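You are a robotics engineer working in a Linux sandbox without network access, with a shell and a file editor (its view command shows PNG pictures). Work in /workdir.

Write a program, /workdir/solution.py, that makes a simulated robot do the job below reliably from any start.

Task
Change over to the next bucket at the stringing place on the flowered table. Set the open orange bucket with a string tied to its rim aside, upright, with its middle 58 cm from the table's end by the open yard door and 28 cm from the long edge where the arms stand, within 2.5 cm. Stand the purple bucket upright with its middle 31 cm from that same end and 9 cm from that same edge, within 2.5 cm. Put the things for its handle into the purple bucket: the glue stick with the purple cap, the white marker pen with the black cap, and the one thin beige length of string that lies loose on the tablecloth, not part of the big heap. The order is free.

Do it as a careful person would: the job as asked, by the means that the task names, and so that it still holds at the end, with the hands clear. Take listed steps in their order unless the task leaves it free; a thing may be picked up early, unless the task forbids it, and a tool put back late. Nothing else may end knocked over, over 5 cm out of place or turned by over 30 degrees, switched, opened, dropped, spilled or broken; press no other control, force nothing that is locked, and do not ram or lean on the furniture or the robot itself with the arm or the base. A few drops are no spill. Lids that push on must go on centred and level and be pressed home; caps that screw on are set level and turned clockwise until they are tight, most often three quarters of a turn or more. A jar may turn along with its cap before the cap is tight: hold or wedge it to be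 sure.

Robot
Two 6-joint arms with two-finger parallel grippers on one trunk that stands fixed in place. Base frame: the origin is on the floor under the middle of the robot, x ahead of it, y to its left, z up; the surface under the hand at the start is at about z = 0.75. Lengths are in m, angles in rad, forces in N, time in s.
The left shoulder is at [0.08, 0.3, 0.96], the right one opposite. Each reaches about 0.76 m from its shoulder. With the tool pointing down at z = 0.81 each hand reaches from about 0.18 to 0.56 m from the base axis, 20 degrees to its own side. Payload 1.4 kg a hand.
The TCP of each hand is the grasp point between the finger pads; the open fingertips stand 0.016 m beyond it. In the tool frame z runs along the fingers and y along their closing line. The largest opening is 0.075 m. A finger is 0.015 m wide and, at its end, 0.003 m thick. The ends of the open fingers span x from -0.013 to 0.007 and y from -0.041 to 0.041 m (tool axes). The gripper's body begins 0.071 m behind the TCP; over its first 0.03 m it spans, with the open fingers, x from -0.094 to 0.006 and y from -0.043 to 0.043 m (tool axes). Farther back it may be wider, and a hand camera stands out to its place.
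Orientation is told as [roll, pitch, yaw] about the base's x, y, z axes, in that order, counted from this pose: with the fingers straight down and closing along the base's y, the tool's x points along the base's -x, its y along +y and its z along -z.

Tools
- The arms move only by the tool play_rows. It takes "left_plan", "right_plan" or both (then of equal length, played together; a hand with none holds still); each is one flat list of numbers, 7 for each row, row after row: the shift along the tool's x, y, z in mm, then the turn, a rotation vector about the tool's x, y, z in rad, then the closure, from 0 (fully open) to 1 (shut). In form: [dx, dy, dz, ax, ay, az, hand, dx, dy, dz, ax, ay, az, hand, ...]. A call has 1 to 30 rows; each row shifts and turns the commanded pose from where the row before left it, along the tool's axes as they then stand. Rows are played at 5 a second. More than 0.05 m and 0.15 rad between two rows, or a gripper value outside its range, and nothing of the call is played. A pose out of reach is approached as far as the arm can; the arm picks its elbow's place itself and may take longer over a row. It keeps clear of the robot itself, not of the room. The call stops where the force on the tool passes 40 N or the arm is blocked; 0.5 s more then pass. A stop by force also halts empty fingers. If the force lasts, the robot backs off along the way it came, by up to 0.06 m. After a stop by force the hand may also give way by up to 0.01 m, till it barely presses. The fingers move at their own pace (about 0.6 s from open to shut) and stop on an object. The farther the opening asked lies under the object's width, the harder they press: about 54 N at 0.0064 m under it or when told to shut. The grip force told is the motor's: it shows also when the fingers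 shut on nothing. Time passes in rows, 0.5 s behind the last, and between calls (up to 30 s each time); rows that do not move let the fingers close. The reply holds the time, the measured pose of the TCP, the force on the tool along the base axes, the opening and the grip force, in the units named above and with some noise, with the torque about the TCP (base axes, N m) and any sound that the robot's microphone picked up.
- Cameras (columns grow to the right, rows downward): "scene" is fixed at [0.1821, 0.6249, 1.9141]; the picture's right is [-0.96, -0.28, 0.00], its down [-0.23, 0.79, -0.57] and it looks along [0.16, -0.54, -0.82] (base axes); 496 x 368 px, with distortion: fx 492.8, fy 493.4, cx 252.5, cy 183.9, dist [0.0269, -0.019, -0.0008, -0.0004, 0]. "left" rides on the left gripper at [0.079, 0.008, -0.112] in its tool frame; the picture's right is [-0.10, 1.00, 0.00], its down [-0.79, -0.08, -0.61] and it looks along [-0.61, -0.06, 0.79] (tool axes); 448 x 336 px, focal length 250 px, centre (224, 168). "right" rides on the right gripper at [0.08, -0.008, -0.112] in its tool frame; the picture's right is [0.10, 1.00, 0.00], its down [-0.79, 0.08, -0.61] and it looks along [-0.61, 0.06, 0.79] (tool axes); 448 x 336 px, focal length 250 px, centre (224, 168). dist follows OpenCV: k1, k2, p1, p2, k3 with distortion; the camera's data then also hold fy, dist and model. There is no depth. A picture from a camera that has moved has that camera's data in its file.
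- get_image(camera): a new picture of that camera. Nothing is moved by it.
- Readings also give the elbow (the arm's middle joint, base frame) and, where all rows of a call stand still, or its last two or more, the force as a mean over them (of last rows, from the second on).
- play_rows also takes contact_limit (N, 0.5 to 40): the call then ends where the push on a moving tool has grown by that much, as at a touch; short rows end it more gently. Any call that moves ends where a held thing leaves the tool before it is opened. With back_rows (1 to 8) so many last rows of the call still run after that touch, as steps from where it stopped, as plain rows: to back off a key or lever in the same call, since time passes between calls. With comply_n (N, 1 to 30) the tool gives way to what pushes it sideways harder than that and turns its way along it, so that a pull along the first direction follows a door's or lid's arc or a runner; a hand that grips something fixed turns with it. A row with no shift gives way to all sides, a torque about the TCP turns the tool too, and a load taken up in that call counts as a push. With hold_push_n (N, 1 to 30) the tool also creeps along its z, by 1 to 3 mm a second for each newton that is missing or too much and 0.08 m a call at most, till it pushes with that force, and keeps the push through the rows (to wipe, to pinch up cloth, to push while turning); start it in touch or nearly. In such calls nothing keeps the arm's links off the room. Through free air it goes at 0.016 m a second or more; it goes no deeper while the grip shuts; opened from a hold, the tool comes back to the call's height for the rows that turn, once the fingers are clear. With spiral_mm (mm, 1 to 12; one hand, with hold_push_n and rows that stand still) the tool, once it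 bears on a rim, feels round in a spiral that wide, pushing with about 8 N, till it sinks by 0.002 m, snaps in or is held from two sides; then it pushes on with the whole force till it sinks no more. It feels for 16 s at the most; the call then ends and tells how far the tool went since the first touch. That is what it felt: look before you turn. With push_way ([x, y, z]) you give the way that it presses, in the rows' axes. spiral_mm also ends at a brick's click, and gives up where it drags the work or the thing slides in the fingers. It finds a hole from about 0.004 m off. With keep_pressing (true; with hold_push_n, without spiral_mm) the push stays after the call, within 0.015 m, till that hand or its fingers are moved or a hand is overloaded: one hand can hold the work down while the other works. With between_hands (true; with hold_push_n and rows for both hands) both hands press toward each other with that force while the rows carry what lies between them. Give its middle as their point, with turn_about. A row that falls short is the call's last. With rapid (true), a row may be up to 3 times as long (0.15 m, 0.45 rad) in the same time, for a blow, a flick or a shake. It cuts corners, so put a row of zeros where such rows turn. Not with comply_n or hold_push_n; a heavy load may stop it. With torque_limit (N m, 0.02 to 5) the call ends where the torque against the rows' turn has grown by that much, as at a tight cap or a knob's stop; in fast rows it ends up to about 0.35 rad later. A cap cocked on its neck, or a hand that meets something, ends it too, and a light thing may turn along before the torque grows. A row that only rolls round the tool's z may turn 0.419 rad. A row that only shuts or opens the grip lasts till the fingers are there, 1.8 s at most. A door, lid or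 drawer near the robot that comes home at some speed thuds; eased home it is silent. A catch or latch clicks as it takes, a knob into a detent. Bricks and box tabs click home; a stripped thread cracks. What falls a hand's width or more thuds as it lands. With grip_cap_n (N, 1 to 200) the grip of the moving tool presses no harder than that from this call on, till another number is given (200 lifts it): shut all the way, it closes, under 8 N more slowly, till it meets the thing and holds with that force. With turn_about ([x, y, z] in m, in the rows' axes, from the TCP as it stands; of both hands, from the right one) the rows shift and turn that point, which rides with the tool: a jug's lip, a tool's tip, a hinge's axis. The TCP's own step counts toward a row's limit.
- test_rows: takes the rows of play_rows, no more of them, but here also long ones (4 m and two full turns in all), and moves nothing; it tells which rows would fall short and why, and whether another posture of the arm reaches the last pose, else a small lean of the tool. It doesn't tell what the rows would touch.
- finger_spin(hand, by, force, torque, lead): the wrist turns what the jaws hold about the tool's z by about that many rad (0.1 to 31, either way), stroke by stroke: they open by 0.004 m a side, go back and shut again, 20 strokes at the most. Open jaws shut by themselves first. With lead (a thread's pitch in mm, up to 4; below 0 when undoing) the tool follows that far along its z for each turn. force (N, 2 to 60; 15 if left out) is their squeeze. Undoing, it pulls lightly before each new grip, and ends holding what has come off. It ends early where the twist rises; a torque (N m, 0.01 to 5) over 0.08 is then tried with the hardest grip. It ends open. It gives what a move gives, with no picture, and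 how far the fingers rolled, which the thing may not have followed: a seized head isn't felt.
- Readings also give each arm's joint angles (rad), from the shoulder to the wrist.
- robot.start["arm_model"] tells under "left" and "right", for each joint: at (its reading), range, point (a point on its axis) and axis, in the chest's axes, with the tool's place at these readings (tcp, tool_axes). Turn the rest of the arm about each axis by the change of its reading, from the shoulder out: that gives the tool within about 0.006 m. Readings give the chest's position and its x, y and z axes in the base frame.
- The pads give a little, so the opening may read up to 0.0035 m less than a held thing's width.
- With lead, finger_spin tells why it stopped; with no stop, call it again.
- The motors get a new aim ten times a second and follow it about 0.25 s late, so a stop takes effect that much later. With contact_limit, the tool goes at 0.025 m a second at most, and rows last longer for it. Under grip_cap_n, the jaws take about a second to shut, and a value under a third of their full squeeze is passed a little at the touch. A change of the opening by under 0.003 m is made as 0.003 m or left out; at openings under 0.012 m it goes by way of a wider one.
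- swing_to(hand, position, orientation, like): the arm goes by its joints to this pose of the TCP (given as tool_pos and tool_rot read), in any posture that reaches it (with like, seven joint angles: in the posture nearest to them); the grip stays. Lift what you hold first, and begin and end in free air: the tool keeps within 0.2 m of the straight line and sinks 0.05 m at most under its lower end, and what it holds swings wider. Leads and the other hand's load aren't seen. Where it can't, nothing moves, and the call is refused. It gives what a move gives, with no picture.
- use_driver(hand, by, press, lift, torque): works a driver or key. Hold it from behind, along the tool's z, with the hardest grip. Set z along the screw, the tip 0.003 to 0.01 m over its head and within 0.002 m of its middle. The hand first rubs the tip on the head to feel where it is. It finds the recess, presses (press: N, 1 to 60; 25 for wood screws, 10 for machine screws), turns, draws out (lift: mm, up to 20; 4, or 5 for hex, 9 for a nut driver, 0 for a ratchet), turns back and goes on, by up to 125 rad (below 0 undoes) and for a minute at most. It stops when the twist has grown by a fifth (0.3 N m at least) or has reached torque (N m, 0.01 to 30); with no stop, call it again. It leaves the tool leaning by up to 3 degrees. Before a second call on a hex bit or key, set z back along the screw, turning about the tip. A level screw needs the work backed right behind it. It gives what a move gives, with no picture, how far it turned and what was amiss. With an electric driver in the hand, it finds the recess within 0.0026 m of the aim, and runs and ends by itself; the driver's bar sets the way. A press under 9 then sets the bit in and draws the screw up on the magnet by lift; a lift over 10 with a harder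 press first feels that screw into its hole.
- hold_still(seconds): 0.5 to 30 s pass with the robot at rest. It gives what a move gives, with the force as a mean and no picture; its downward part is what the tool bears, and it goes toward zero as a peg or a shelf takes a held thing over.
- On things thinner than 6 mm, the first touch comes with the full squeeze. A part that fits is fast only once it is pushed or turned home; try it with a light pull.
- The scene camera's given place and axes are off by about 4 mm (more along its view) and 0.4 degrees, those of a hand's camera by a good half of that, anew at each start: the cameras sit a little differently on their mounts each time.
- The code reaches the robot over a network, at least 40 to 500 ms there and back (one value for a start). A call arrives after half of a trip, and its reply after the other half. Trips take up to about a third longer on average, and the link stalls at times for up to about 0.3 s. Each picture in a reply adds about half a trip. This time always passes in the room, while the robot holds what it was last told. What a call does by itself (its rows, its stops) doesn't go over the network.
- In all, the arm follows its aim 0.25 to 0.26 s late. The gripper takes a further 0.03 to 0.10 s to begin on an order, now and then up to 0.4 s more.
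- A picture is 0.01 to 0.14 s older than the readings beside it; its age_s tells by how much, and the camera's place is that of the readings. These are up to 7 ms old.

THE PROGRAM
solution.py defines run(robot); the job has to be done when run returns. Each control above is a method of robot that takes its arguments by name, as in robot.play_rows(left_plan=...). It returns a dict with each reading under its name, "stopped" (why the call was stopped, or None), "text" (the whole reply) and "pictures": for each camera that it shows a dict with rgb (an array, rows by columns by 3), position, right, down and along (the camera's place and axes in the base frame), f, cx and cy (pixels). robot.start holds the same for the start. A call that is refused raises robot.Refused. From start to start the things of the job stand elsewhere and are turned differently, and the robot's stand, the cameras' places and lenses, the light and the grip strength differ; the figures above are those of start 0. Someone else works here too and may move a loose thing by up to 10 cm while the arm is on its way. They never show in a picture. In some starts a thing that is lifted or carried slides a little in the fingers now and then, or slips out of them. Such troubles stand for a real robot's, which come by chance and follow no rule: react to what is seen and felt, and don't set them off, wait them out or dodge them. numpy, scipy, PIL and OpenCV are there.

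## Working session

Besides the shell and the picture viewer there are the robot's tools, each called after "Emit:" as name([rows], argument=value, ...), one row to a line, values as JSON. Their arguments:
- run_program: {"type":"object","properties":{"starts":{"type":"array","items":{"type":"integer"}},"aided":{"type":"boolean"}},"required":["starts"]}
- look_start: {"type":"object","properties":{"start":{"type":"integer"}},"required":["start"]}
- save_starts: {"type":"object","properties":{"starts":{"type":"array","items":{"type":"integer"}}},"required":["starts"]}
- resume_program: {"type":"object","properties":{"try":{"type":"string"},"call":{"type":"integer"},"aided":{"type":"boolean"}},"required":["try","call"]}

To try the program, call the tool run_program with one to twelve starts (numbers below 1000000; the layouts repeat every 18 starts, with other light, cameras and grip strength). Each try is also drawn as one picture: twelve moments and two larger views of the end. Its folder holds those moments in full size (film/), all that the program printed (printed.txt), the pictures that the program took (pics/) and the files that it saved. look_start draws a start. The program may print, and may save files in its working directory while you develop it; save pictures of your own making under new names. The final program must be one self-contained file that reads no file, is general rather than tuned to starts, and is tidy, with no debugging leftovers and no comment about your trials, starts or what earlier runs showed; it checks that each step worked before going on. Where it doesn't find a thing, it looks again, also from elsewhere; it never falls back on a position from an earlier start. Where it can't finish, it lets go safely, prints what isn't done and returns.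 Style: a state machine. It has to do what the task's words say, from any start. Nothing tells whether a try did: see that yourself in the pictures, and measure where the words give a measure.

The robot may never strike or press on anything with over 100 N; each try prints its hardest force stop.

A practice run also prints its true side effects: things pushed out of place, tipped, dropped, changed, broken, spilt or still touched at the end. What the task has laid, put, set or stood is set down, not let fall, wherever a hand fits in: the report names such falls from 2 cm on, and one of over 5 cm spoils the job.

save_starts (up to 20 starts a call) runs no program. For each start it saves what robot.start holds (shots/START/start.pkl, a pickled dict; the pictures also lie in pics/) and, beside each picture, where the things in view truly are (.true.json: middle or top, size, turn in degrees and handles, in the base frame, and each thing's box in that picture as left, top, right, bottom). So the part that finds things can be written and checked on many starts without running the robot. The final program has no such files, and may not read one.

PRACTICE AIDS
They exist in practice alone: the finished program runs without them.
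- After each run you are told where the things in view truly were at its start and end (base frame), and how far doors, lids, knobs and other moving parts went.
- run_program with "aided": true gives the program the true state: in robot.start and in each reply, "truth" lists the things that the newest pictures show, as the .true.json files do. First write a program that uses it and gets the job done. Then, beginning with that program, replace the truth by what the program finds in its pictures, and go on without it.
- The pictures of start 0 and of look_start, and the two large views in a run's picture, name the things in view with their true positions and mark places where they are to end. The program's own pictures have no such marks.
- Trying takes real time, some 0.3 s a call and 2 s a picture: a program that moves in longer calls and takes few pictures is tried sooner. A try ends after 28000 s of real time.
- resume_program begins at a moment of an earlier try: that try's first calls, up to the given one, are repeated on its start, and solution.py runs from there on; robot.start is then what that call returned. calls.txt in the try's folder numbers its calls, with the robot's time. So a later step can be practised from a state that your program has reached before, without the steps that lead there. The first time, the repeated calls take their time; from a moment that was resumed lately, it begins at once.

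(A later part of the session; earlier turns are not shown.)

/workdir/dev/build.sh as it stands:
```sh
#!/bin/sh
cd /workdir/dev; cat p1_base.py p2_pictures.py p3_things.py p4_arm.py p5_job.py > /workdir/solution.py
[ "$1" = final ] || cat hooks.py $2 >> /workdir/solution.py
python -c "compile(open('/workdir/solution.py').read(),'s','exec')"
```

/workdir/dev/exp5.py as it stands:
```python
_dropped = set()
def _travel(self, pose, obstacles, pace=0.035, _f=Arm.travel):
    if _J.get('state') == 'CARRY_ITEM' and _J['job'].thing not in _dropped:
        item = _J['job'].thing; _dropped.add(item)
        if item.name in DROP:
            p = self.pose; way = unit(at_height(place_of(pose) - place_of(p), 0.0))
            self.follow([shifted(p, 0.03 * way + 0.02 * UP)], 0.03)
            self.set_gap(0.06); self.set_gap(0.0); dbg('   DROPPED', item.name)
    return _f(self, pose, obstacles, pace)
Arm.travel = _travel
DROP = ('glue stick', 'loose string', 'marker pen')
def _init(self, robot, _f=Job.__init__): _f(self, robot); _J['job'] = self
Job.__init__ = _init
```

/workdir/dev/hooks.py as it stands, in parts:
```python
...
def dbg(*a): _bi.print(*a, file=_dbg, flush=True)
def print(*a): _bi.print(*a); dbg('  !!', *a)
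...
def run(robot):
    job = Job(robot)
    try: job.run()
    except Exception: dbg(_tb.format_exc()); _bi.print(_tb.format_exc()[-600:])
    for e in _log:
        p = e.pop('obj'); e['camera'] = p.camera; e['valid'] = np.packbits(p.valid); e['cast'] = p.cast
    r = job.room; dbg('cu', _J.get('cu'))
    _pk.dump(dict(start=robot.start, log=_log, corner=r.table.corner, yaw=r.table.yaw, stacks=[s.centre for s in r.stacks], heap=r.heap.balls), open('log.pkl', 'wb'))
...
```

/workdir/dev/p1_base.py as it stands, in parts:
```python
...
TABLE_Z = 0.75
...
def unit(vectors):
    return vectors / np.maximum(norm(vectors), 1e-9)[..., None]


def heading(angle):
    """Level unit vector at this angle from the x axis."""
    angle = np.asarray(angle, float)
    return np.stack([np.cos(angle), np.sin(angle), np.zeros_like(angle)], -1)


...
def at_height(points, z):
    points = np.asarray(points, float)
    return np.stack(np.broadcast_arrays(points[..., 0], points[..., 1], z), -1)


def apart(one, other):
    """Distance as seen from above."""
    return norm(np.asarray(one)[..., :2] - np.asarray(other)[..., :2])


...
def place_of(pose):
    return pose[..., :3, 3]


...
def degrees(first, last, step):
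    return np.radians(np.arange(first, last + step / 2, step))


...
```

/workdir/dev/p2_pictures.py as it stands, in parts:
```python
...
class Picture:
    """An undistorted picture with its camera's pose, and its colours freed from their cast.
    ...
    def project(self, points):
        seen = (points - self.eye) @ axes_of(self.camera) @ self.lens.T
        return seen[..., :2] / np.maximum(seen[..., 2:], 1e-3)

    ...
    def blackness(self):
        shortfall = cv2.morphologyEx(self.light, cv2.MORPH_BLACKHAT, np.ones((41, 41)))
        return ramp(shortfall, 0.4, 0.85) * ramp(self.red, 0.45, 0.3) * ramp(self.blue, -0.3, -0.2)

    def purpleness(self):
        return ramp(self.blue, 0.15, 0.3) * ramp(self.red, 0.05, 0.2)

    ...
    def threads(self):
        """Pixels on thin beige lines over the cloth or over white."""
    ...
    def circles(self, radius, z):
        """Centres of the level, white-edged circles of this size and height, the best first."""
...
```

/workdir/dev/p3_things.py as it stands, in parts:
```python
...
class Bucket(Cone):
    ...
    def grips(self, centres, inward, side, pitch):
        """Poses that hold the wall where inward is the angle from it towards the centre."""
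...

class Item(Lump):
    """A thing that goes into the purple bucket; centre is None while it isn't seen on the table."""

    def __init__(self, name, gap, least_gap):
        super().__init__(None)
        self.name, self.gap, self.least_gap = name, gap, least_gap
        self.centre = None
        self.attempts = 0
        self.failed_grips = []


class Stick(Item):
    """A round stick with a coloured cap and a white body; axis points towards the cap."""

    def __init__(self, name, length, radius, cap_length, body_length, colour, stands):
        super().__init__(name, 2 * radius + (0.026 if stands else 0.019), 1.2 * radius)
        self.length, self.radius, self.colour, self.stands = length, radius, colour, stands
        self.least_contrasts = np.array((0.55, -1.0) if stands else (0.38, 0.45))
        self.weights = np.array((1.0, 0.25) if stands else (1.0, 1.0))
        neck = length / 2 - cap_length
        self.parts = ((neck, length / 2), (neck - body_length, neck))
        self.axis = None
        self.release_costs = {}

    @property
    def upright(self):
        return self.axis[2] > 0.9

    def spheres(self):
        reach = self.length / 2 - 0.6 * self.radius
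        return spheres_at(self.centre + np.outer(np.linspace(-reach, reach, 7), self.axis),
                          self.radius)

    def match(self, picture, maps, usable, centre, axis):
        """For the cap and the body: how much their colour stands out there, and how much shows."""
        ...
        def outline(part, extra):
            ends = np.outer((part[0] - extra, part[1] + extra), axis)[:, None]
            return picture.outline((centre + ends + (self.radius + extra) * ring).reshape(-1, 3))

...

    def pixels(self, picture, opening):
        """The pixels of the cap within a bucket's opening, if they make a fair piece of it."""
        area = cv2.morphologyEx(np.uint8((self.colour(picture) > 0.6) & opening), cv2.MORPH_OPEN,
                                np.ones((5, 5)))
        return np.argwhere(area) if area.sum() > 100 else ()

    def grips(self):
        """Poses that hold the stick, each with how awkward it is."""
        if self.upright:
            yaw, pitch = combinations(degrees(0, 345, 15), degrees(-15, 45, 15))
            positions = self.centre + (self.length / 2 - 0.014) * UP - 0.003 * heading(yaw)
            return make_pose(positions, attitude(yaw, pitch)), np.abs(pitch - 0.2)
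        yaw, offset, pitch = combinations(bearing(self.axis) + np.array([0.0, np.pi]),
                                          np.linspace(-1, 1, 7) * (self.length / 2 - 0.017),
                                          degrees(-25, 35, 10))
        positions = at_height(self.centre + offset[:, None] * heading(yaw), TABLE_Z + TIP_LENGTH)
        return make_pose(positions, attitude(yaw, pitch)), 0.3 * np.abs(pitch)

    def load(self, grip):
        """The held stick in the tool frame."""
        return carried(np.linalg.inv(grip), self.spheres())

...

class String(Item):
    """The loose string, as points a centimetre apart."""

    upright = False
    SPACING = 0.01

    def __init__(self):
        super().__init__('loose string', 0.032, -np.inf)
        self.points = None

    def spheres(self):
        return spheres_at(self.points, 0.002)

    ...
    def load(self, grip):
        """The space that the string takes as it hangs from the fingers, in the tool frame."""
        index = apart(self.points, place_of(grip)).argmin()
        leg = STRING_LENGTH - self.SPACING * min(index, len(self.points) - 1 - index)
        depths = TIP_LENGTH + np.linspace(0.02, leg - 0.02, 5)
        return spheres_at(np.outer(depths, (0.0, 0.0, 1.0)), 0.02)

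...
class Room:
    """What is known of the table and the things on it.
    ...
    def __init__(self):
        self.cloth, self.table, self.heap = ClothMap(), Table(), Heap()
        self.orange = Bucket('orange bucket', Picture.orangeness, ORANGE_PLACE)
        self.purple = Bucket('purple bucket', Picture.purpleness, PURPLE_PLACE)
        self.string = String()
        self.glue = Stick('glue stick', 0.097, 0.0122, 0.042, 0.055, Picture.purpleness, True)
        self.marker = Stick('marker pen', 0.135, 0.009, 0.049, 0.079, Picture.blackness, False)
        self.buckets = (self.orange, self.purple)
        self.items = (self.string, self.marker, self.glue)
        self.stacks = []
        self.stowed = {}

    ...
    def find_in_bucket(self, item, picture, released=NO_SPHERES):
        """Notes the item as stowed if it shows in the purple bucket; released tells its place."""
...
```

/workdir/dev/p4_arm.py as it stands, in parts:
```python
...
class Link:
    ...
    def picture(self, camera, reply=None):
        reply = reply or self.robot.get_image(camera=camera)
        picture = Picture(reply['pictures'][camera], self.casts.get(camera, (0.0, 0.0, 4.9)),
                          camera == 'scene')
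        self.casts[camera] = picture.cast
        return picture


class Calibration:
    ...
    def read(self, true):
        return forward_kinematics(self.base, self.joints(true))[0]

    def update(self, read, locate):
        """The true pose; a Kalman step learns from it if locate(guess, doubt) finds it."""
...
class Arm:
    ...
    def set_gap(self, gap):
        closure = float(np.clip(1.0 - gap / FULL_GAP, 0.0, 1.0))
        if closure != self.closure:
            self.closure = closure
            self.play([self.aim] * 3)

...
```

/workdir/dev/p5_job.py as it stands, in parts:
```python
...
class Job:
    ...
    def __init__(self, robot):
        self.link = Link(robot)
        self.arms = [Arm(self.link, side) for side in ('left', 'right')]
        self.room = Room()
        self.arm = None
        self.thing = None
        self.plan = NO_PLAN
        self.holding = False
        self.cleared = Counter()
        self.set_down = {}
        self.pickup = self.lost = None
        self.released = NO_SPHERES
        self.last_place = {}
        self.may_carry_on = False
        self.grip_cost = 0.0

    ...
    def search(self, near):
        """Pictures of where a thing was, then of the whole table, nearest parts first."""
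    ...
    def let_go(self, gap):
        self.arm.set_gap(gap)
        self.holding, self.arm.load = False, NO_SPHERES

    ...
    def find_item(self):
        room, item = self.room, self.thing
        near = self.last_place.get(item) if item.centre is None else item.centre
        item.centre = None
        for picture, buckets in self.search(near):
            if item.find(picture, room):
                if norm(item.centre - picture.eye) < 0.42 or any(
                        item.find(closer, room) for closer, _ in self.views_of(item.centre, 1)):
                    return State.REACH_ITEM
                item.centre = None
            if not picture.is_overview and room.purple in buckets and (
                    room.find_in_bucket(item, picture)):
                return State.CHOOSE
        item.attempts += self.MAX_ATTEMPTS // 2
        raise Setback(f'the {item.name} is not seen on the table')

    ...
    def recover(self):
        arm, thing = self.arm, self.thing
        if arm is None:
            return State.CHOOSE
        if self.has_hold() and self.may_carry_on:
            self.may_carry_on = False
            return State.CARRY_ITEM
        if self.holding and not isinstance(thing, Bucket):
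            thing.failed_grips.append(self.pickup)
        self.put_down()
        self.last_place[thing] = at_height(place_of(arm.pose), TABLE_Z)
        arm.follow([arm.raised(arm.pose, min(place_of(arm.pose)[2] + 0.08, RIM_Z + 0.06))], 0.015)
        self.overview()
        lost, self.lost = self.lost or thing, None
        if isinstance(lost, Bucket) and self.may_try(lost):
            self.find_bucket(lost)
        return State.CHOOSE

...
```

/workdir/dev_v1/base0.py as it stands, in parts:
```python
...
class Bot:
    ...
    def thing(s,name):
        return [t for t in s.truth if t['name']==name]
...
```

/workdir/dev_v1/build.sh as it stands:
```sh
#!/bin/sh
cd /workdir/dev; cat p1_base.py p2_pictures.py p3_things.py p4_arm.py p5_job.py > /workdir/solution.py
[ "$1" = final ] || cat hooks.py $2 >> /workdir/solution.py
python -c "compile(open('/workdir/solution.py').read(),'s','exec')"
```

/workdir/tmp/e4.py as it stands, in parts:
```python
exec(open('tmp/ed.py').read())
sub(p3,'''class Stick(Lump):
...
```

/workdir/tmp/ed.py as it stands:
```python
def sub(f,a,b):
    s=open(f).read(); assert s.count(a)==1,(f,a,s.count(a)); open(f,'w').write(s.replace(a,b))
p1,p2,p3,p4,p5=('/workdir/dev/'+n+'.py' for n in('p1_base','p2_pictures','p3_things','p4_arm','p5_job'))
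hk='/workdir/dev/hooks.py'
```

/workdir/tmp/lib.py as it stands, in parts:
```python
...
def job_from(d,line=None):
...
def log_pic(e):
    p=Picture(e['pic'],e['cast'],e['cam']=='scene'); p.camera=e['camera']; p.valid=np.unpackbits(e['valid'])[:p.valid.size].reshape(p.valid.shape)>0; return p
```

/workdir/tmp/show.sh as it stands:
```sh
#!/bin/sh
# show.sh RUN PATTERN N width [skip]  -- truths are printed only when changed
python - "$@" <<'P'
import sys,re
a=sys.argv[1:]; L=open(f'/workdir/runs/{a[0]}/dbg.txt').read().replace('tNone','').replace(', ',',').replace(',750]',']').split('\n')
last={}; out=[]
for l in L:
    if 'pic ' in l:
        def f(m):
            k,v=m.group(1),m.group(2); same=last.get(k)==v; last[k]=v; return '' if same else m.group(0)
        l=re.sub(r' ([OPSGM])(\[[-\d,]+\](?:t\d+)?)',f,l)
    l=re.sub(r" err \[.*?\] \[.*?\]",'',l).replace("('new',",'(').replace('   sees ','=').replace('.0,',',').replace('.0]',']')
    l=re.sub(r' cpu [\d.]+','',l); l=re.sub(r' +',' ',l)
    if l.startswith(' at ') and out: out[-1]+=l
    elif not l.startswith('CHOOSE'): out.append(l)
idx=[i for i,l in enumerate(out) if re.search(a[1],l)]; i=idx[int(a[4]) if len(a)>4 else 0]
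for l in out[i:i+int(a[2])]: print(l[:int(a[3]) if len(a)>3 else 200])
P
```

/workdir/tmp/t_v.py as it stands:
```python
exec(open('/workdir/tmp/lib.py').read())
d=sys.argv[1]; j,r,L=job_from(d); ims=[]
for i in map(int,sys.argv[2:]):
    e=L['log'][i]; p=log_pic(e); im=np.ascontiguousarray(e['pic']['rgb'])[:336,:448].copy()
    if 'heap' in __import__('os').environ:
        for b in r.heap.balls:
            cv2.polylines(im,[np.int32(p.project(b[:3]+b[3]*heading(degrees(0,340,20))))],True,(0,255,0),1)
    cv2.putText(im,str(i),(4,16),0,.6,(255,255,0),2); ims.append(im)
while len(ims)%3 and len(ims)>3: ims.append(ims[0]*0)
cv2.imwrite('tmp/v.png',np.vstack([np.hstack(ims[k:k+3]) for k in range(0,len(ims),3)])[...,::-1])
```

Emit:
run_program(starts=[28,34,23,21], aided=true)

```text
start 28: the program ran to its end; ended at 444 s after 234 calls; force stops 0; side effects: none; picture: runs/017_start28/film.png
truly, at the start (base frame, m): paper bucket with a string middle [0.315, 0.01, 0.826], turned -66.0 degrees; work table top [0.5, -0.19, 0.75], turned -90.0 degrees; paper bucket middle [0.49, 0.05, 0.825], turned -90.0 degrees; glue stick middle [0.218, -0.2, 0.798], turned 66.0 degrees; marker pen middle [0.281, -0.129, 0.759], turned 180.0 degrees; stray string middle [0.287, 0.321, 0.751]; string offcut middle [0.401, -0.31, 0.791]; bundle string middle [0.355, -0.274, 0.781]; bundle string middle [0.359, -0.271, 0.779]; bundle string middle [0.361, -0.268, 0.779]; bundle string middle [0.351, -0.277, 0.779]; bundle string middle [0.359, -0.266, 0.779]; bundle string middle [0.351, -0.273, 0.78]; bundle string middle [0.364, -0.266, 0.777]; bundle string middle [0.347, -0.283, 0.78]; bundle string middle [0.353, -0.277, 0.778]
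truly, at the end (base frame, m): paper bucket with a string middle [0.481, -0.138, 0.826], turned -111.0 degrees; work table top [0.5, -0.19, 0.75], turned -90.0 degrees; paper bucket middle [0.289, 0.132, 0.825], turned -67.0 degrees; glue stick middle [0.268, 0.095, 0.807], turned 142.0 degrees; marker pen middle [0.289, 0.133, 0.78], turned 179.0 degrees; stray string middle [0.282, 0.107, 0.759]; string offcut middle [0.262, -0.403, 0.782]; long loose string middle [0.352, -0.414, 0.803]; string heap middle [0.354, -0.412, 0.773]; string offcut middle [0.276, -0.313, 0.766]; tumbler middle [0.29, -0.73, 0.796], turned -90.0 degrees; bundle string middle [0.345, -0.285, 0.78]; string offcut middle [0.401, -0.31, 0.791]; bundle string middle [0.347, -0.285, 0.779]; bundle string middle [0.341, -0.282, 0.778]; bundle string middle [0.347, -0.283, 0.78]
GRIP_ITEM: the loose string still lies on the table
The job is done.

start 34: the program ran to its end; ended at 334 s after 187 calls; force stops 0; side effects: none; picture: runs/017_start34/film.png
truly, at the start (base frame, m): paper bucket with a string middle [0.415, -0.09, 0.826], turned -66.0 degrees; work table top [0.6, -0.29, 0.75], turned -90.0 degrees; paper bucket middle [0.59, -0.05, 0.825], turned -90.0 degrees; glue stick middle [0.359, -0.276, 0.798], turned -110.0 degrees; marker pen middle [0.37, -0.23, 0.759], turned 0.0 degrees; stray string middle [0.387, 0.221, 0.751]; bundle string middle [0.443, -0.377, 0.779]; bundle string middle [0.451, -0.373, 0.78]; bundle string middle [0.448, -0.376, 0.78]; bundle string middle [0.459, -0.366, 0.779]; string offcut middle [0.443, -0.326, 0.755]; bundle string middle [0.455, -0.374, 0.781]; bundle string middle [0.454, -0.372, 0.779]; bundle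 string middle [0.461, -0.368, 0.779]; bundle string middle [0.451, -0.377, 0.779]; bundle string middle [0.441, -0.382, 0.778]
truly, at the end (base frame, m): paper bucket with a string middle [0.576, -0.237, 0.826], turned -91.0 degrees; paper bucket middle [0.385, 0.034, 0.825], turned -71.0 degrees; glue stick middle [0.367, 0.032, 0.807], turned -20.0 degrees; marker pen middle [0.37, -0.23, 0.759], turned 0.0 degrees; string offcut middle [0.362, -0.503, 0.782]; string offcut middle [0.376, -0.413, 0.766]; long loose string middle [0.452, -0.514, 0.803]; string heap middle [0.454, -0.512, 0.773]; bundle string middle [0.445, -0.385, 0.78]; bundle string middle [0.441, -0.382, 0.778]; bundle string middle [0.447, -0.383, 0.78]; bundle string middle [0.447, -0.385, 0.779]; bundle string middle [0.443, -0.377, 0.779]; bundle string middle [0.448, -0.376, 0.78]; bundle string middle [0.451, -0.377, 0.779]; bundle string middle [0.451, -0.373, 0.78]
The job is done.

start 23: the program ran to its end; ended at 480 s after 228 calls; force stops 0; side effects: none; picture: runs/017_start23/film.png
truly, at the start (base frame, m): paper bucket with a string middle [0.365, -0.04, 0.826], turned -66.0 degrees; work table top [0.55, -0.24, 0.75], turned -90.0 degrees; paper bucket middle [0.54, 0.0, 0.825], turned -90.0 degrees; glue stick middle [0.33, -0.251, 0.798], turned -29.0 degrees; marker pen middle [0.32, -0.18, 0.759], turned 0.0 degrees; stray string middle [0.337, 0.271, 0.751]; bundle string middle [0.405, -0.324, 0.781]; bundle string middle [0.401, -0.323, 0.78]; bundle string middle [0.409, -0.316, 0.779]; bundle string middle [0.398, -0.326, 0.78]; bundle string middle [0.411, -0.318, 0.779]; bundle string middle [0.409, -0.321, 0.779]; bundle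 string middle [0.404, -0.322, 0.779]; bundle string middle [0.401, -0.327, 0.779]; bundle string middle [0.393, -0.327, 0.779]; bundle string middle [0.41, -0.317, 0.777]
truly, at the end (base frame, m): paper bucket with a string middle [0.53, -0.188, 0.826], turned -98.0 degrees; paper bucket middle [0.346, 0.081, 0.825], turned -72.0 degrees; glue stick middle [0.339, 0.038, 0.807], turned 164.0 degrees; marker pen middle [0.347, 0.08, 0.78], turned -20.0 degrees; stray string middle [0.329, 0.068, 0.76]; string offcut middle [0.312, -0.453, 0.782]; long loose string middle [0.402, -0.464, 0.803]; string offcut middle [0.326, -0.363, 0.766]; string heap middle [0.404, -0.462, 0.773]; bundle string middle [0.395, -0.335, 0.78]; bundle string middle [0.391, -0.332, 0.778]; bundle string middle [0.397, -0.335, 0.779]; bundle string middle [0.397, -0.333, 0.78]; bundle string middle [0.393, -0.327, 0.779]; bundle string middle [0.398, -0.326, 0.78]; bundle string middle [0.401, -0.327, 0.779]
The job is done.

start 21: the program ran to its end; ended at 501 s after 261 calls; force stops 0; side effects: none; picture: runs/017_start21/film.png
truly, at the start (base frame, m): paper bucket with a string middle [0.315, 0.01, 0.826], turned -66.0 degrees; work table top [0.5, -0.19, 0.75], turned -90.0 degrees; paper bucket middle [0.49, 0.05, 0.825], turned -90.0 degrees; glue stick middle [0.282, -0.235, 0.798], turned 49.0 degrees; marker pen middle [0.27, -0.13, 0.759], turned 0.0 degrees; stray string middle [0.287, 0.321, 0.751]; string offcut middle [0.401, -0.31, 0.791]; bundle string middle [0.355, -0.274, 0.781]; bundle string middle [0.359, -0.271, 0.779]; bundle string middle [0.361, -0.268, 0.779]; bundle string middle [0.351, -0.277, 0.779]; bundle string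 middle [0.359, -0.266, 0.779]; bundle string middle [0.364, -0.266, 0.777]; bundle string middle [0.351, -0.273, 0.78]; bundle string middle [0.347, -0.283, 0.78]; bundle string middle [0.353, -0.277, 0.778]
truly, at the end (base frame, m): paper bucket with a string middle [0.479, -0.141, 0.826], turned -116.0 degrees; paper bucket middle [0.294, 0.135, 0.825], turned -69.0 degrees; glue stick middle [0.269, 0.105, 0.807], turned 154.0 degrees; marker pen middle [0.294, 0.135, 0.78], turned -3.0 degrees; stray string middle [0.287, 0.156, 0.76]; string offcut middle [0.262, -0.403, 0.782]; long loose string middle [0.352, -0.414, 0.803]; string heap middle [0.354, -0.412, 0.773]; string offcut middle [0.276, -0.313, 0.766]; tumbler middle [0.29, -0.73, 0.796], turned -90.0 degrees; bundle string middle [0.345, -0.285, 0.78]; string offcut middle [0.401, -0.31, 0.791]; bundle string middle [0.347, -0.285, 0.779]; bundle string middle [0.341, -0.282, 0.778]; bundle string middle [0.347, -0.283, 0.78]; bundle string middle [0.343, -0.277, 0.779]
The job is done.
```

```bash
cd /workdir; sh tmp/show.sh 017_start34 'CHECK_ITEM' 14 200; grep -h "^cu\|CATCHUP" runs/017*/dbg.txt | cut -c1-900
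```

```text
CHECK_ITEM loose string t 200.7
 pic 14 left S[406,-33,759] at [436,-4,952] [74.8,-14.7,0.3] NOREG
=p|CHOOSE loose string t 204.2
REACH_BUCKET purple bucket t 204.2
 pic 15 left at [358,24,945] [48.6,-0.1,-10.8] ([0,0,-1],0.1)
=p| O[562,-250] P[424,-26] S- M- G[345,-286,798]
 plan 0.09 left ([357,22,887],[48.2,-0,-11]) ([306,71,887],[48.6,-0,-11])
GRIP_BUCKET purple bucket t 208.9
 feel -4 at [358,21,883] 44/2.2 32/1.9 20/1.7 6/-0.9 4/2.0 0/2.0 -4/1.9
 gap 0.0031
CARRY_BUCKET purple bucket t 223.1
 gap 0.0031
SET_BUCKET_DOWN purple bucket t 227.5
 feel -1 at [307,70,886] 18/0.7 7/1.5 4/0.5 -1/1.1 -1/3.9
cu [(4, 0.8), (2, 0.4), (6, 0.9), (2, 0.4), (2, 0.4), (2, 0.8), (2, 0.8), (1, 0.5), (1, 0.5), (3, 0.3), (1, 0.4), (1, 0.2), (1, 0.2), (2, 0.5), (2, 0.5), (2, 0.8), (2, 0.8), (1, 0.5), (2, 0.4), (3, 0.5), (3, 0.5), (1, 0.4), (1, 0.5), (3, 0.6), (3, 0.6), (2, 0.5), (1, 0.4), (5, 0.9), (7, 0.9), (2, 0.5), (8, 0.7), (5, 0.2), (1, 0.5), (3, 0.9), (3, 0.9), (2, 0.5), (3, 1.0), (4, 0.5), (4, 0.5), (2, 0.4), (4, 0.6), (4, 1.0), (4, 0.9), (3, 1.1), (4, 0.2), (4, 1.2), (4, 1.1), (4, 0.4), (8, 0.9), (6, 0.6), (6, 0.5), (2, 0.7), (6, 0.7), (4, 0.7), (4, 0.7), (6, 0.8), (3, 0.3), (7, 0.8), (6, 0.8), (1, 0.8), (1, 0.8), (1, 0.7), (7, 0.6), (4, 0.4), (4, 0.4), (4, 0.3), (4, 0.2), (4, 0.5), (2, 0.2), (6, 1.1), (6, 1.1), (4, 1.2), (4, 0.6), (4, 0.5), (7, 0.8), (5, 0.1)]
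cu [(3, 0.8), (1, 0.5), (7, 1.2), (1, 1.1), (1, 1.1), (2, 0.7), (2, 0.7), (3, 0.2), (3, 0.2), (2, 0.4), (1, 0.5), (2, 0.4), (2, 0.4), (4, 0.2), (4, 0.2), (1, 0.5), (1, 0.4), (5, 0.6), (4, 0.5), (1, 0.7), (1, 0.5), (3, 1.0), (10, 1.1), (4, 1.0), (4, 0.7), (6, 0.7), (4, 0.3), (3, 0.7), (3, 0.5), (6, 0.5), (9, 1.0), (2, 0.6), (2, 0.5), (4, 0.6), (0, 0.4), (4, 1.0), (4, 1.0), (3, 0.7), (4, 1.0), (4, 0.6), (4, 0.6), (2, 0.9), (6, 1.2), (3, 0.9), (3, 0.8), (1, 1.0), (2, 0.6), (2, 0.6), (2, 0.6), (2, 1.0), (8, 1.0), (3, 0.4), (3, 0.4), (3, 0.8), (4, 0.6), (7, 1.0), (7, 0.9), (5, 0.6), (1, 0.9), (3, 0.5), (3, 0.5), (4, 0.4), (4, 0.6), (2, 0.6), (2, 0.6), (3, 0.5), (6, 1.0), (4, 0.8), (4, 0.8), (5, 0.7), (3, 0.4), (5, 1.1), (4, 0.7), (7, 1.0), (11, 1.1), (6, 0.3)]
cu [(5, 1.1), (2, 0.4), (8, 0.8), (2, 0.6), (2, 0.6), (2, 0.8), (2, 0.8), (3, 0.4), (3, 0.4), (4, 0.6), (2, 0.4), (2, 0.4), (2, 0.4), (2, 0.6), (2, 0.6), (2, 0.4), (4, 0.6), (3, 0.6), (8, 1.1), (3, 0.4), (6, 1.2), (4, 0.4), (2, 0.6), (3, 0.7), (3, 0.7), (2, 0.4), (4, 0.9), (3, 0.5), (4, 0.8), (5, 0.4), (5, 0.4), (3, 1.0), (2, 0.7), (2, 0.7), (4, 0.8), (1, 0.6), (1, 0.6), (2, 0.8), (7, 0.7), (7, 1.1), (6, 0.6), (3, 1.1), (1, 0.2), (3, 0.4), (2, 0.3), (2, 0.8), (6, 1.0), (2, 0.3), (2, 0.3), (2, 0.4), (3, 0.2), (7, 1.0), (7, 1.0), (2, 0.6), (2, 0.6), (2, 0.4), (3, 0.6), (2, 0.5), (2, 0.5), (5, 0.9), (2, 0.5), (1, 0.6), (2, 0.4), (2, 0.6), (2, 0.6), (2, 0.7), (1, 0.6), (4, 0.7), (5, 0.9), (3, 0.4)]
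cu [(6, 1.0), (1, 0.4), (5, 0.9), (2, 0.6), (2, 0.6), (1, 0.7), (1, 0.7), (2, 0.1), (2, 0.1), (2, 0.5), (1, 0.4), (2, 0.5), (2, 0.5), (4, 0.2), (4, 0.2), (3, 0.5), (2, 0.6), (4, 0.7), (9, 1.1), (3, 0.8), (8, 1.1), (4, 0.6), (3, 0.4), (5, 0.9), (5, 0.9), (3, 0.7), (6, 0.6), (4, 0.5), (4, 0.5), (5, 0.4), (5, 0.4), (4, 0.6), (11, 1.2), (4, 0.6), (5, 0.5), (1, 0.4), (6, 0.9), (5, 0.7), (5, 0.7), (4, 0.5), (3, 0.3), (3, 0.5), (3, 0.5), (2, 0.3), (3, 0.1), (2, 0.7), (1, 0.5), (2, 0.3), (8, 0.8), (6, 0.8), (6, 0.8), (4, 0.5), (10, 1.2), (8, 1.0), (8, 1.0), (1, 0.5)]
```

```bash
cd /workdir; sh tmp/show.sh 017_start34 'FIND_ITEM marker' 6 200; python - <<'E'
exec(open('/workdir/tmp/lib.py').read())
L=pickle.load(open('runs/017_start34/log.pkl','rb'))
print([(i,e['cam'],e['tag']) for i,e in enumerate(L['log']) if i>13])
E
python tmp/t_v.py runs/017_start34 17 18 19
```

```text
FIND_ITEM marker pen t 237.0
 pic 17 scene
=po| pic 18 left at [357,58,982] [74.9,-5,-0.3] ([0,0,0],0.1)
=p| pic 19 left at [240,-63,987] [-15,14.9,-0.2] ([-2,0,-2],0.4)
=p| O[565,-246] P[372,26] S- M- G[345,-286,798]
FIND_ITEM glue stick t 257.3
[(14, 'left', 'CHECK_ITEM'), (15, 'left', 'REACH_BUCKET'), (16, 'left', 'SET_BUCKET_DOWN'), (17, 'scene', 'FIND_ITEM'), (18, 'left', 'FIND_ITEM'), (19, 'left', 'FIND_ITEM'), (20, 'right', 'FIND_ITEM'), (21, 'right', 'REACH_ITEM'), (22, 'right', 'CARRY_ITEM'), (23, 'right', 'CHECK_ITEM'), (24, 'scene', 'INSPECT')]
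```

View /workdir/tmp/v.png

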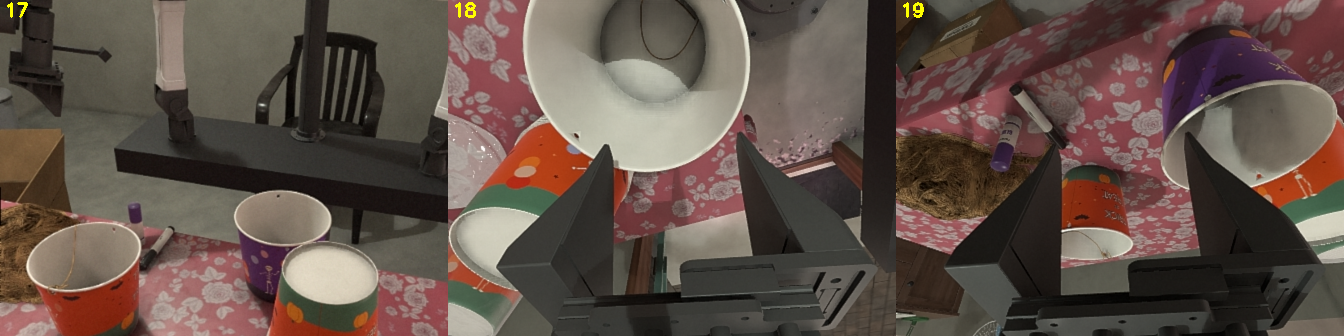

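```bash
cd /workdir; cat > tmp/t_in.py <<'E'
exec(open('/workdir/tmp/lib.py').read())
import re
out=[]
for d in sorted(glob.glob('runs/01[2467]*')):
    j,r,L=job_from(d); txt=open(d+'/dbg.txt').read().split('\n'); inside=set(); st={}
    for l in txt:
        m=re.match(r'CHECK_ITEM (\w+)',l)
        if m: inside.add(m.group(1))
        m=re.search(r'pic (\d+) ',l)
        if m: st[int(m.group(1))]=set(inside)
    T={}
    for i,e in enumerate(L['log']):
        T.update({t['name']:t for t in e['truth'] if t.get('tilt')!=180})
        if e['cam']=='scene' or e['tag'] not in('CHECK_ITEM','FIND_ITEM'): continue
        p=log_pic(e); c0=np.array(T['paper bucket']['centre'])
        C=[c for c in p.circles(BUCKET_RIM,RIM_Z) if apart(c,c0)<0.04]
        if not C or T['paper bucket']['centre'][2]<0.8: continue
        out.append(dict(d=d,i=i,tag=e['tag'],inside=st[i],c=C[0],e=e))
pickle.dump(out,open('tmp/in.pkl','wb')); print(len(out))
E
python tmp/t_in.py; cat > tmp/t_in2.py <<'E'
exec(open('/workdir/tmp/lib.py').read())
D=pickle.load(open('tmp/in.pkl','rb')); r=Room(); R={}
for x in D:
    p=log_pic(x['e']); ring=x['c']+(BUCKET_RIM-0.008)*heading(degrees(0,350,10))
    op=(p.outline(at_height(ring,RIM_Z))[0]>0)&p.valid
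    steep=-unit(at_height(x['c'],RIM_Z)-p.eye)[2]
    green=p.light-p.red
    def blob(m):
        a=cv2.morphologyEx(np.uint8(m&op),cv2.MORPH_OPEN,np.ones((5,5))); return int(a.sum())
    clo=cv2.morphologyEx(green,cv2.MORPH_BLACKHAT,np.ones((31,31)))
    f=dict(marker=(blob(p.blackness()>.6),blob(clo>.8),blob((clo>.7)&(green<-1.2))),glue=(blob(p.purpleness()>.6),),loose=(int((p.threads()&op).sum()),))
    for k,v in f.items(): R.setdefault((k,k in x['inside']),[]).append((x['d'][8:].replace('_start','')+':'+str(x['i']),x['tag'][0],round(float(steep),2),*v))
for k,v in sorted(R.items()):
    print(k,len(v))
    if k[1]: print('  ',*[str(a).replace(' ','') for a in sorted([a for a in v if a[1]=='C'],key=lambda a:a[-1])[:10]])
    else: print('  ',*[str(a).replace(' ','') for a in sorted(v,key=lambda a:-a[3])[:10]])
E
python tmp/t_in2.py
```

```text
77
('glue', False) 54
   ('0:13','C',0.99,0) ('0:17','C',0.99,0) ('1:16','C',0.9,0) ('1:20','C',0.91,0) ('12:13','C',0.99,0) ('12:17','C',0.99,0) ('14:13','C',0.91,0) ('14:14','C',0.91,0) ('14:15','C',0.99,0) ('14:17','F',0.99,0)
('glue', True) 23
   ('26:25','C',0.99,545) ('34:42','C',0.98,578) ('33:28','C',0.99,583) ('27:21','C',0.99,584) ('34:23','C',0.99,613) ('29:22','C',0.91,638) ('2:22','C',0.99,640) ('24:24','C',0.99,645) ('12:21','C',0.99,658) ('7:25','C',0.99,658)
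('loose', True) 77
   ('14:13','C',0.91,0) ('14:14','C',0.91,0) ('14:15','C',0.99,0) ('33:21','C',0.99,37) ('31:22','C',0.92,44) ('0:22','C',0.99,49) ('29:18','C',0.99,54) ('0:17','C',0.99,70) ('29:13','C',0.89,74) ('33:28','C',0.99,75)
('marker', False) 33
   ('31:13','C',1.0,1112,320,195) ('21:16','C',0.99,867,127,30) ('35:14','C',0.99,833,470,57) ('33:16','C',0.99,809,157,0) ('34:23','C',0.99,773,0,173) ('2:13','C',0.99,582,142,0) ('12:13','C',0.99,578,191,0) ('35:14','C',0.99,554,446,95) ('23:19','C',0.99,491,171,0) ('26:14','C',0.99,304,71,0)
('marker', True) 44
   ('22:21','C',0.92,2158,440,60) ('24:24','C',0.99,2602,488,72) ('2:18','C',0.99,1466,276,241) ('0:17','C',0.99,2158,305,281) ('23:24','C',0.92,1780,709,287) ('24:20','C',0.99,2572,930,295) ('26:21','C',0.98,2237,986,296) ('29:18','C',0.99,2590,622,305) ('28:30','C',1.0,2026,423,333) ('29:22','C',0.91,3097,802,349)
```

```bash
cd /workdir; cat > tmp/t_in3.py <<'E'
exec(open('/workdir/tmp/lib.py').read())
D=pickle.load(open('tmp/in.pkl','rb')); ims=[]
for a in sys.argv[1:]:
    s,i=a.split(':'); x=[x for x in D if x['d'].endswith('start'+s) and x['i']==int(i)][0]
    p=log_pic(x['e']); c=p.project(at_height(x['c'],0.83)).astype(int); im=np.pad(x['e']['pic']['rgb'],((150,150),(150,150),(0,0)))[c[1]+30:c[1]+270,c[0]+30:c[0]+270].copy()
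    cv2.putText(im,a,(4,16),0,.5,(255,255,0),1); ims.append(im)
cv2.imwrite('tmp/v.png',np.vstack([np.hstack(ims[k:k+5]) for k in range(0,len(ims),5)])[...,::-1])
E
python tmp/t_in3.py 31:13 21:16 35:14 33:16 2:13 22:21 24:24 2:18 0:17 23:24
```

```text
(no output)
```

View /workdir/tmp/v.png

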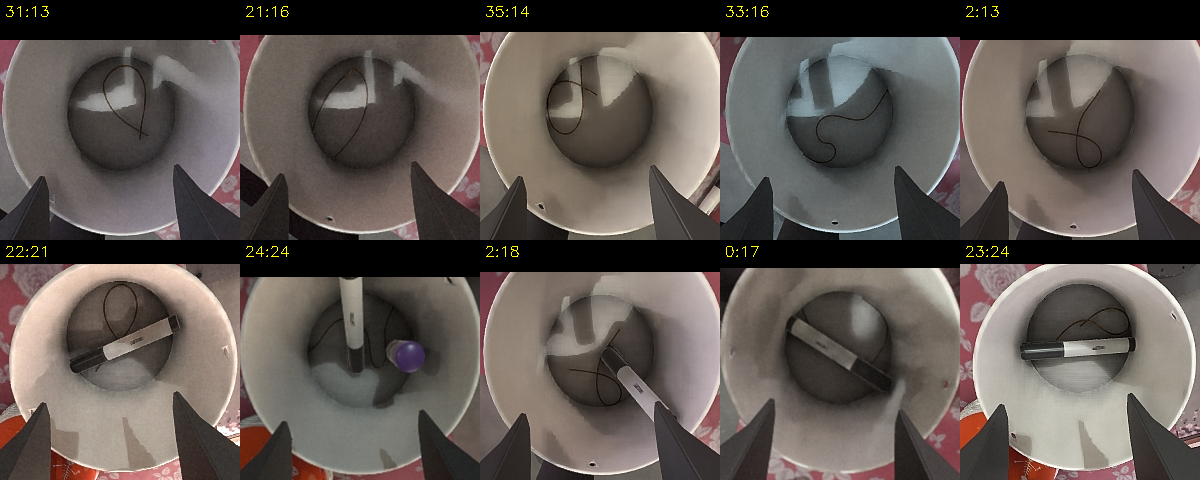

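```bash
cd /workdir; cat > tmp/t_in2.py <<'E'
exec(open('/workdir/tmp/lib.py').read())
D=pickle.load(open('tmp/in.pkl','rb')); r=Room(); R={}
for x in D:
    p=log_pic(x['e']); ring=x['c']+(BUCKET_RIM-0.008)*heading(degrees(0,350,10))
    op=(p.outline(at_height(ring,RIM_Z))[0]>0)&p.valid
    steep=-unit(at_height(x['c'],RIM_Z)-p.eye)[2]
    g=cv2.morphologyEx(p.light-p.red,cv2.MORPH_CLOSE,np.ones((6,6))); g=cv2.morphologyEx(g,cv2.MORPH_OPEN,np.ones((5,5)))
    o=cv2.erode(np.uint8(op),np.ones((11,11)))>0
    step=(cv2.dilate(g,np.ones((11,11)))-g)*o*(p.purpleness()<0.2)
    v=np.sort(step.ravel())[::-1]
    R.setdefault('marker' in x['inside'],[]).append((x['d'][8:].replace('_start','')+':'+str(x['i']),x['tag'][0],round(float(steep),2),round(float(v[30]),2)))
print(*[str(a).replace(' ','') for a in sorted(R[True],key=lambda a:a[-1])[:16]])
print(*[str(a).replace(' ','') for a in sorted(R[False],key=lambda a:-a[-1])[:12]])
E
python tmp/t_in2.py
```

```text
('31:22','C',0.92,1.0) ('21:28','C',0.92,1.02) ('12:17','C',0.99,1.03) ('12:21','C',0.99,1.04) ('35:22','C',0.98,1.04) ('0:22','C',0.99,1.06) ('27:17','C',0.99,1.06) ('7:21','C',0.99,1.08) ('21:32','C',0.91,1.09) ('22:25','C',1.0,1.11) ('0:17','C',0.99,1.12) ('34:24','C',0.99,1.12) ('7:25','C',0.99,1.13) ('35:22','C',0.99,1.13) ('22:21','C',0.92,1.16) ('31:18','C',0.93,1.16)
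('28:26','C',0.91,1.0) ('21:20','C',0.91,0.99) ('1:16','C',0.9,0.91) ('21:16','C',0.99,0.91) ('27:13','C',0.91,0.9) ('28:17','C',0.91,0.88) ('29:13','C',0.89,0.86) ('22:17','C',0.9,0.83) ('14:24','C',0.9,0.82) ('24:14','C',0.91,0.82) ('31:13','C',1.0,0.82) ('14:14','C',0.91,0.81)
```

```bash
cd /workdir; cat > tmp/e5.py <<'E'
exec(open('tmp/ed.py').read())
sub(p2,'''    def purpleness(self):''','''    def black_beside_white(self):
        """Pixels of broad black next to broad white: a sharper step than a shadow makes."""
        green = cv2.morphologyEx(self.light - self.red, cv2.MORPH_CLOSE, np.ones((6, 6)))
        green = cv2.morphologyEx(green, cv2.MORPH_OPEN, np.ones((5, 5)))
        return (cv2.dilate(green, np.ones((11, 11))) - green > 0.9) & (self.purpleness() < 0.2)

    def purpleness(self):''')
s=open(p3).read()
a=s.index('class Item(Lump):'); b=s.index('''    @property
    def upright(self):''')
s=s[:a]+'''class Item(Lump):
    """A thing that goes into the purple bucket; centre is None while it isn't seen on the table."""

    def __init__(self):
        super().__init__(None)
        self.centre = self.let_go_at = None
        self.attempts = 0
        self.failed_grips = []


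class Stick(Item):
    """A round stick with a coloured cap and a white body; axis points towards the cap."""

    def __init__(self):
        super().__init__()
        neck = self.length / 2 - self.cap_length
        self.parts = ((neck, self.length / 2), (neck - self.body_length, neck))
        self.axis = None
        self.release_costs = {}

'''+s[b:]
a=s.index('''    def pixels(self, picture, opening):
        """The pixels of the cap'''); b=s.index('''    def grips(self):
        """Poses that hold the stick''')
s=s[:a]+s[b:]
s=s.replace('''class String(Item):''','''class Glue(Stick):
    """The glue stick; its printed body shows poorly, so it is told mainly by its cap."""

    name, stands = 'glue stick', True
    length, radius, cap_length, body_length = 0.097, 0.0122, 0.042, 0.055
    gap, least_gap = 0.05, 0.015
    least_contrasts, weights = (0.55, -1.0), (1.0, 0.25)
    colour = staticmethod(Picture.purpleness)

    def pixels(self, picture, opening):
        """The pixels of the cap within a bucket's opening, if they make a fair piece of it."""
        area = (picture.purpleness() > 0.6) & opening
        area = cv2.morphologyEx(np.uint8(area), cv2.MORPH_OPEN, np.ones((5, 5)))
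        return np.argwhere(area) if area.sum() > 100 else ()


class Marker(Stick):
    """The marker pen."""

    name, stands = 'marker pen', False
    length, radius, cap_length, body_length = 0.135, 0.009, 0.049, 0.079
    gap, least_gap = 0.037, 0.011
    least_contrasts, weights = (0.38, 0.45), (1.0, 1.0)
    colour = staticmethod(Picture.blackness)

    def pixels(self, picture, opening):
        """The pixels of the cap's edge within a bucket's opening, if there are enough of them."""
        area = picture.black_beside_white() & ndimage.binary_erosion(opening, np.ones((11, 11)))
        return np.argwhere(area) if area.sum() > 30 else ()


class String(Item):''')
open(p3,'w').write(s)
sub(p3,'''    upright = False
''','''    name, upright = 'loose string', False
    gap, least_gap = 0.032, -np.inf
''')
sub(p3,"super().__init__('loose string', 0.032, -np.inf)","super().__init__()")
sub(p3,'''        self.string = String()
        self.glue = Stick('glue stick', 0.097, 0.0122, 0.042, 0.055, Picture.purpleness, True)
        self.marker = Stick('marker pen', 0.135, 0.009, 0.049, 0.079, Picture.blackness, False)
''','''        self.string, self.marker, self.glue = String(), Marker(), Glue()
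''')
sub(p5,"        self.last_place = {}\n","")
sub(p5,'''        self.arm.set_gap(gap)
        self.holding,''','''        if self.holding and isinstance(self.thing, Item):
            self.thing.let_go_at = at_height(place_of(self.arm.pose), TABLE_Z)
        self.arm.set_gap(gap)
        self.holding,''')
sub(p5,'''        near = self.last_place.get(item) if item.centre is None else item.centre
''','''        near = item.let_go_at if item.centre is None else item.centre
        may_be_inside = (item.centre is None and near is not None
                         and apart(near, room.purple.centre) < 0.17)
''')
sub(p5,'''            if not picture.is_overview and room.purple in buckets and (
                    room.find_in_bucket(item, picture)):''','''            if (may_be_inside and not picture.is_overview and room.purple in buckets
                    and room.find_in_bucket(item, picture)):''')
sub(p5,"        self.last_place[thing] = at_height(place_of(arm.pose), TABLE_Z)\n","")
sub(hk,"dbg('cu', _J.get('cu'))","dbg('cu', max(_J.get('cu')))")
E
python tmp/e5.py; sh dev/build.sh dev exp5.py
```

```text
(no output)
```

Emit:
run_program(starts=[34,21,2], aided=true)

```text
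start 34: the program ran to its end; ended at 944 s after 455 calls; force stops 0; side effects: none; picture: runs/018_start34/film.png
truly, at the start (base frame, m): paper bucket with a string middle [0.415, -0.09, 0.826], turned -66.0 degrees; work table top [0.6, -0.29, 0.75], turned -90.0 degrees; paper bucket middle [0.59, -0.05, 0.825], turned -90.0 degrees; glue stick middle [0.359, -0.276, 0.798], turned -110.0 degrees; marker pen middle [0.37, -0.23, 0.759], turned 0.0 degrees; stray string middle [0.387, 0.221, 0.751]; bundle string middle [0.443, -0.377, 0.779]; bundle string middle [0.451, -0.373, 0.78]; bundle string middle [0.448, -0.376, 0.78]; bundle string middle [0.459, -0.366, 0.779]; string offcut middle [0.443, -0.326, 0.755]; bundle string middle [0.455, -0.374, 0.781]; bundle string middle [0.454, -0.372, 0.779]; bundle string middle [0.461, -0.368, 0.779]; bundle string middle [0.451, -0.377, 0.779]; bundle string middle [0.441, -0.382, 0.778]
truly, at the end (base frame, m): paper bucket with a string middle [0.577, -0.237, 0.826], turned -106.0 degrees; paper bucket middle [0.391, 0.039, 0.825], turned -71.0 degrees; glue stick middle [0.42, 0.025, 0.771], turned 154.0 degrees; marker pen middle [0.37, 0.076, 0.822], turned -62.0 degrees; stray string middle [0.378, 0.026, 0.76]; string offcut middle [0.362, -0.503, 0.782]; string offcut middle [0.376, -0.413, 0.766]; long loose string middle [0.452, -0.514, 0.803]; string heap middle [0.454, -0.512, 0.773]; bundle string middle [0.445, -0.385, 0.78]; bundle string middle [0.441, -0.382, 0.778]; bundle string middle [0.447, -0.383, 0.78]; bundle string middle [0.447, -0.385, 0.779]; bundle string middle [0.443, -0.377, 0.779]; bundle string middle [0.448, -0.376, 0.78]; bundle string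 middle [0.451, -0.377, 0.779]
CHECK_ITEM: the loose string is not seen in the bucket
CARRY_ITEM: the marker pen is not between the fingers
GRIP_ITEM: the marker pen is not between the fingers
CARRY_ITEM: the glue stick is not between the fingers
The job is done.

start 21: the program ran to its end; ended at 897 s after 408 calls; force stops 0; side effects: marker pen was let fall 4 cm into its place; picture: runs/018_start21/film.png
truly, at the start (base frame, m): paper bucket with a string middle [0.315, 0.01, 0.826], turned -66.0 degrees; work table top [0.5, -0.19, 0.75], turned -90.0 degrees; paper bucket middle [0.49, 0.05, 0.825], turned -90.0 degrees; glue stick middle [0.282, -0.235, 0.798], turned 49.0 degrees; marker pen middle [0.27, -0.13, 0.759], turned 0.0 degrees; stray string middle [0.287, 0.321, 0.751]; string offcut middle [0.401, -0.31, 0.791]; bundle string middle [0.355, -0.274, 0.781]; bundle string middle [0.359, -0.271, 0.779]; bundle string middle [0.361, -0.268, 0.779]; bundle string middle [0.351, -0.277, 0.779]; bundle string middle [0.359, -0.266, 0.779]; bundle string middle [0.364, -0.266, 0.777]; bundle string middle [0.351, -0.273, 0.78]; bundle string middle [0.347, -0.283, 0.78]; bundle string middle [0.353, -0.277, 0.778]
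truly, at the end (base frame, m): paper bucket with a string middle [0.481, -0.141, 0.826], turned -103.0 degrees; paper bucket middle [0.295, 0.13, 0.825], turned -70.0 degrees; glue stick middle [0.284, 0.114, 0.793], turned -144.0 degrees; marker pen middle [0.296, 0.132, 0.78], turned 176.0 degrees; stray string middle [0.267, 0.12, 0.76]; string offcut middle [0.262, -0.403, 0.782]; long loose string middle [0.352, -0.414, 0.803]; string heap middle [0.354, -0.412, 0.773]; string offcut middle [0.276, -0.313, 0.766]; tumbler middle [0.29, -0.73, 0.796], turned -90.0 degrees; bundle string middle [0.345, -0.285, 0.78]; string offcut middle [0.401, -0.31, 0.791]; bundle string middle [0.347, -0.285, 0.779]; bundle string middle [0.341, -0.282, 0.778]; bundle string middle [0.347, -0.283, 0.78]; bundle string middle [0.343, -0.277, 0.779]
CHECK_ITEM: the loose string is not seen in the bucket
CARRY_ITEM: the marker pen is not between the fingers
CARRY_ITEM: the right arm was stopped: stopped in row 11 (right hand): the held thing left the tool; the commanded pose is now the measured one
CARRY_ITEM: the glue stick is not between the fingers
The job is done.

start 2: the program ran to its end; ended at 1113 s after 444 calls; force stops 0; side effects: glue stick on the floor; picture: runs/018_start2/film.png
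truly, at the start (base frame, m): paper bucket with a string middle [0.415, -0.04, 0.826], turned -66.0 degrees; work table top [0.6, -0.24, 0.75], turned -90.0 degrees; paper bucket middle [0.59, 0.0, 0.825], turned -90.0 degrees; glue stick middle [0.355, -0.25, 0.798], turned -126.0 degrees; marker pen middle [0.37, -0.18, 0.759], turned 0.0 degrees; stray string middle [0.387, 0.271, 0.751]; bundle string middle [0.443, -0.327, 0.779]; bundle string middle [0.448, -0.326, 0.78]; bundle string middle [0.451, -0.323, 0.78]; bundle string middle [0.441, -0.332, 0.778]; bundle string middle [0.445, -0.335, 0.78]; bundle string middle [0.447, -0.333, 0.78]; bundle string middle [0.451, -0.327, 0.779]; bundle string middle [0.455, -0.324, 0.781]; bundle string middle [0.449, -0.326, 0.777]; bundle string middle [0.447, -0.335, 0.779]
truly, at the end (base frame, m): paper bucket with a string middle [0.576, -0.192, 0.826], turned -90.0 degrees; paper bucket middle [0.384, 0.08, 0.825], turned -70.0 degrees; marker pen middle [0.384, 0.079, 0.78], turned 58.0 degrees; string offcut middle [0.362, -0.453, 0.782]; long loose string middle [0.452, -0.464, 0.803]; string offcut middle [0.376, -0.363, 0.766]; string heap middle [0.454, -0.462, 0.773]; bundle string middle [0.445, -0.335, 0.78]; bundle string middle [0.441, -0.332, 0.778]; bundle string middle [0.447, -0.335, 0.779]; bundle string middle [0.447, -0.333, 0.78]; bundle string middle [0.443, -0.327, 0.779]; bundle string middle [0.448, -0.326, 0.78]; bundle string middle [0.451, -0.327, 0.779]; bundle string middle [0.451, -0.323, 0.78]; bundle string middle [0.455, -0.324, 0.781]
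CHECK_ITEM: the loose string is not seen in the bucket
CARRY_ITEM: the marker pen is not between the fingers
CARRY_ITEM: the left arm was stopped: stopped in row 7 (left hand): the held thing left the tool; the commanded pose is now the measured one
CARRY_ITEM: the glue stick is not between the fingers
FIND_ITEM: the glue stick is not seen on the table
FIND_ITEM: the glue stick is not seen on the table
Not done: the glue stick is not in the purple bucket.
```

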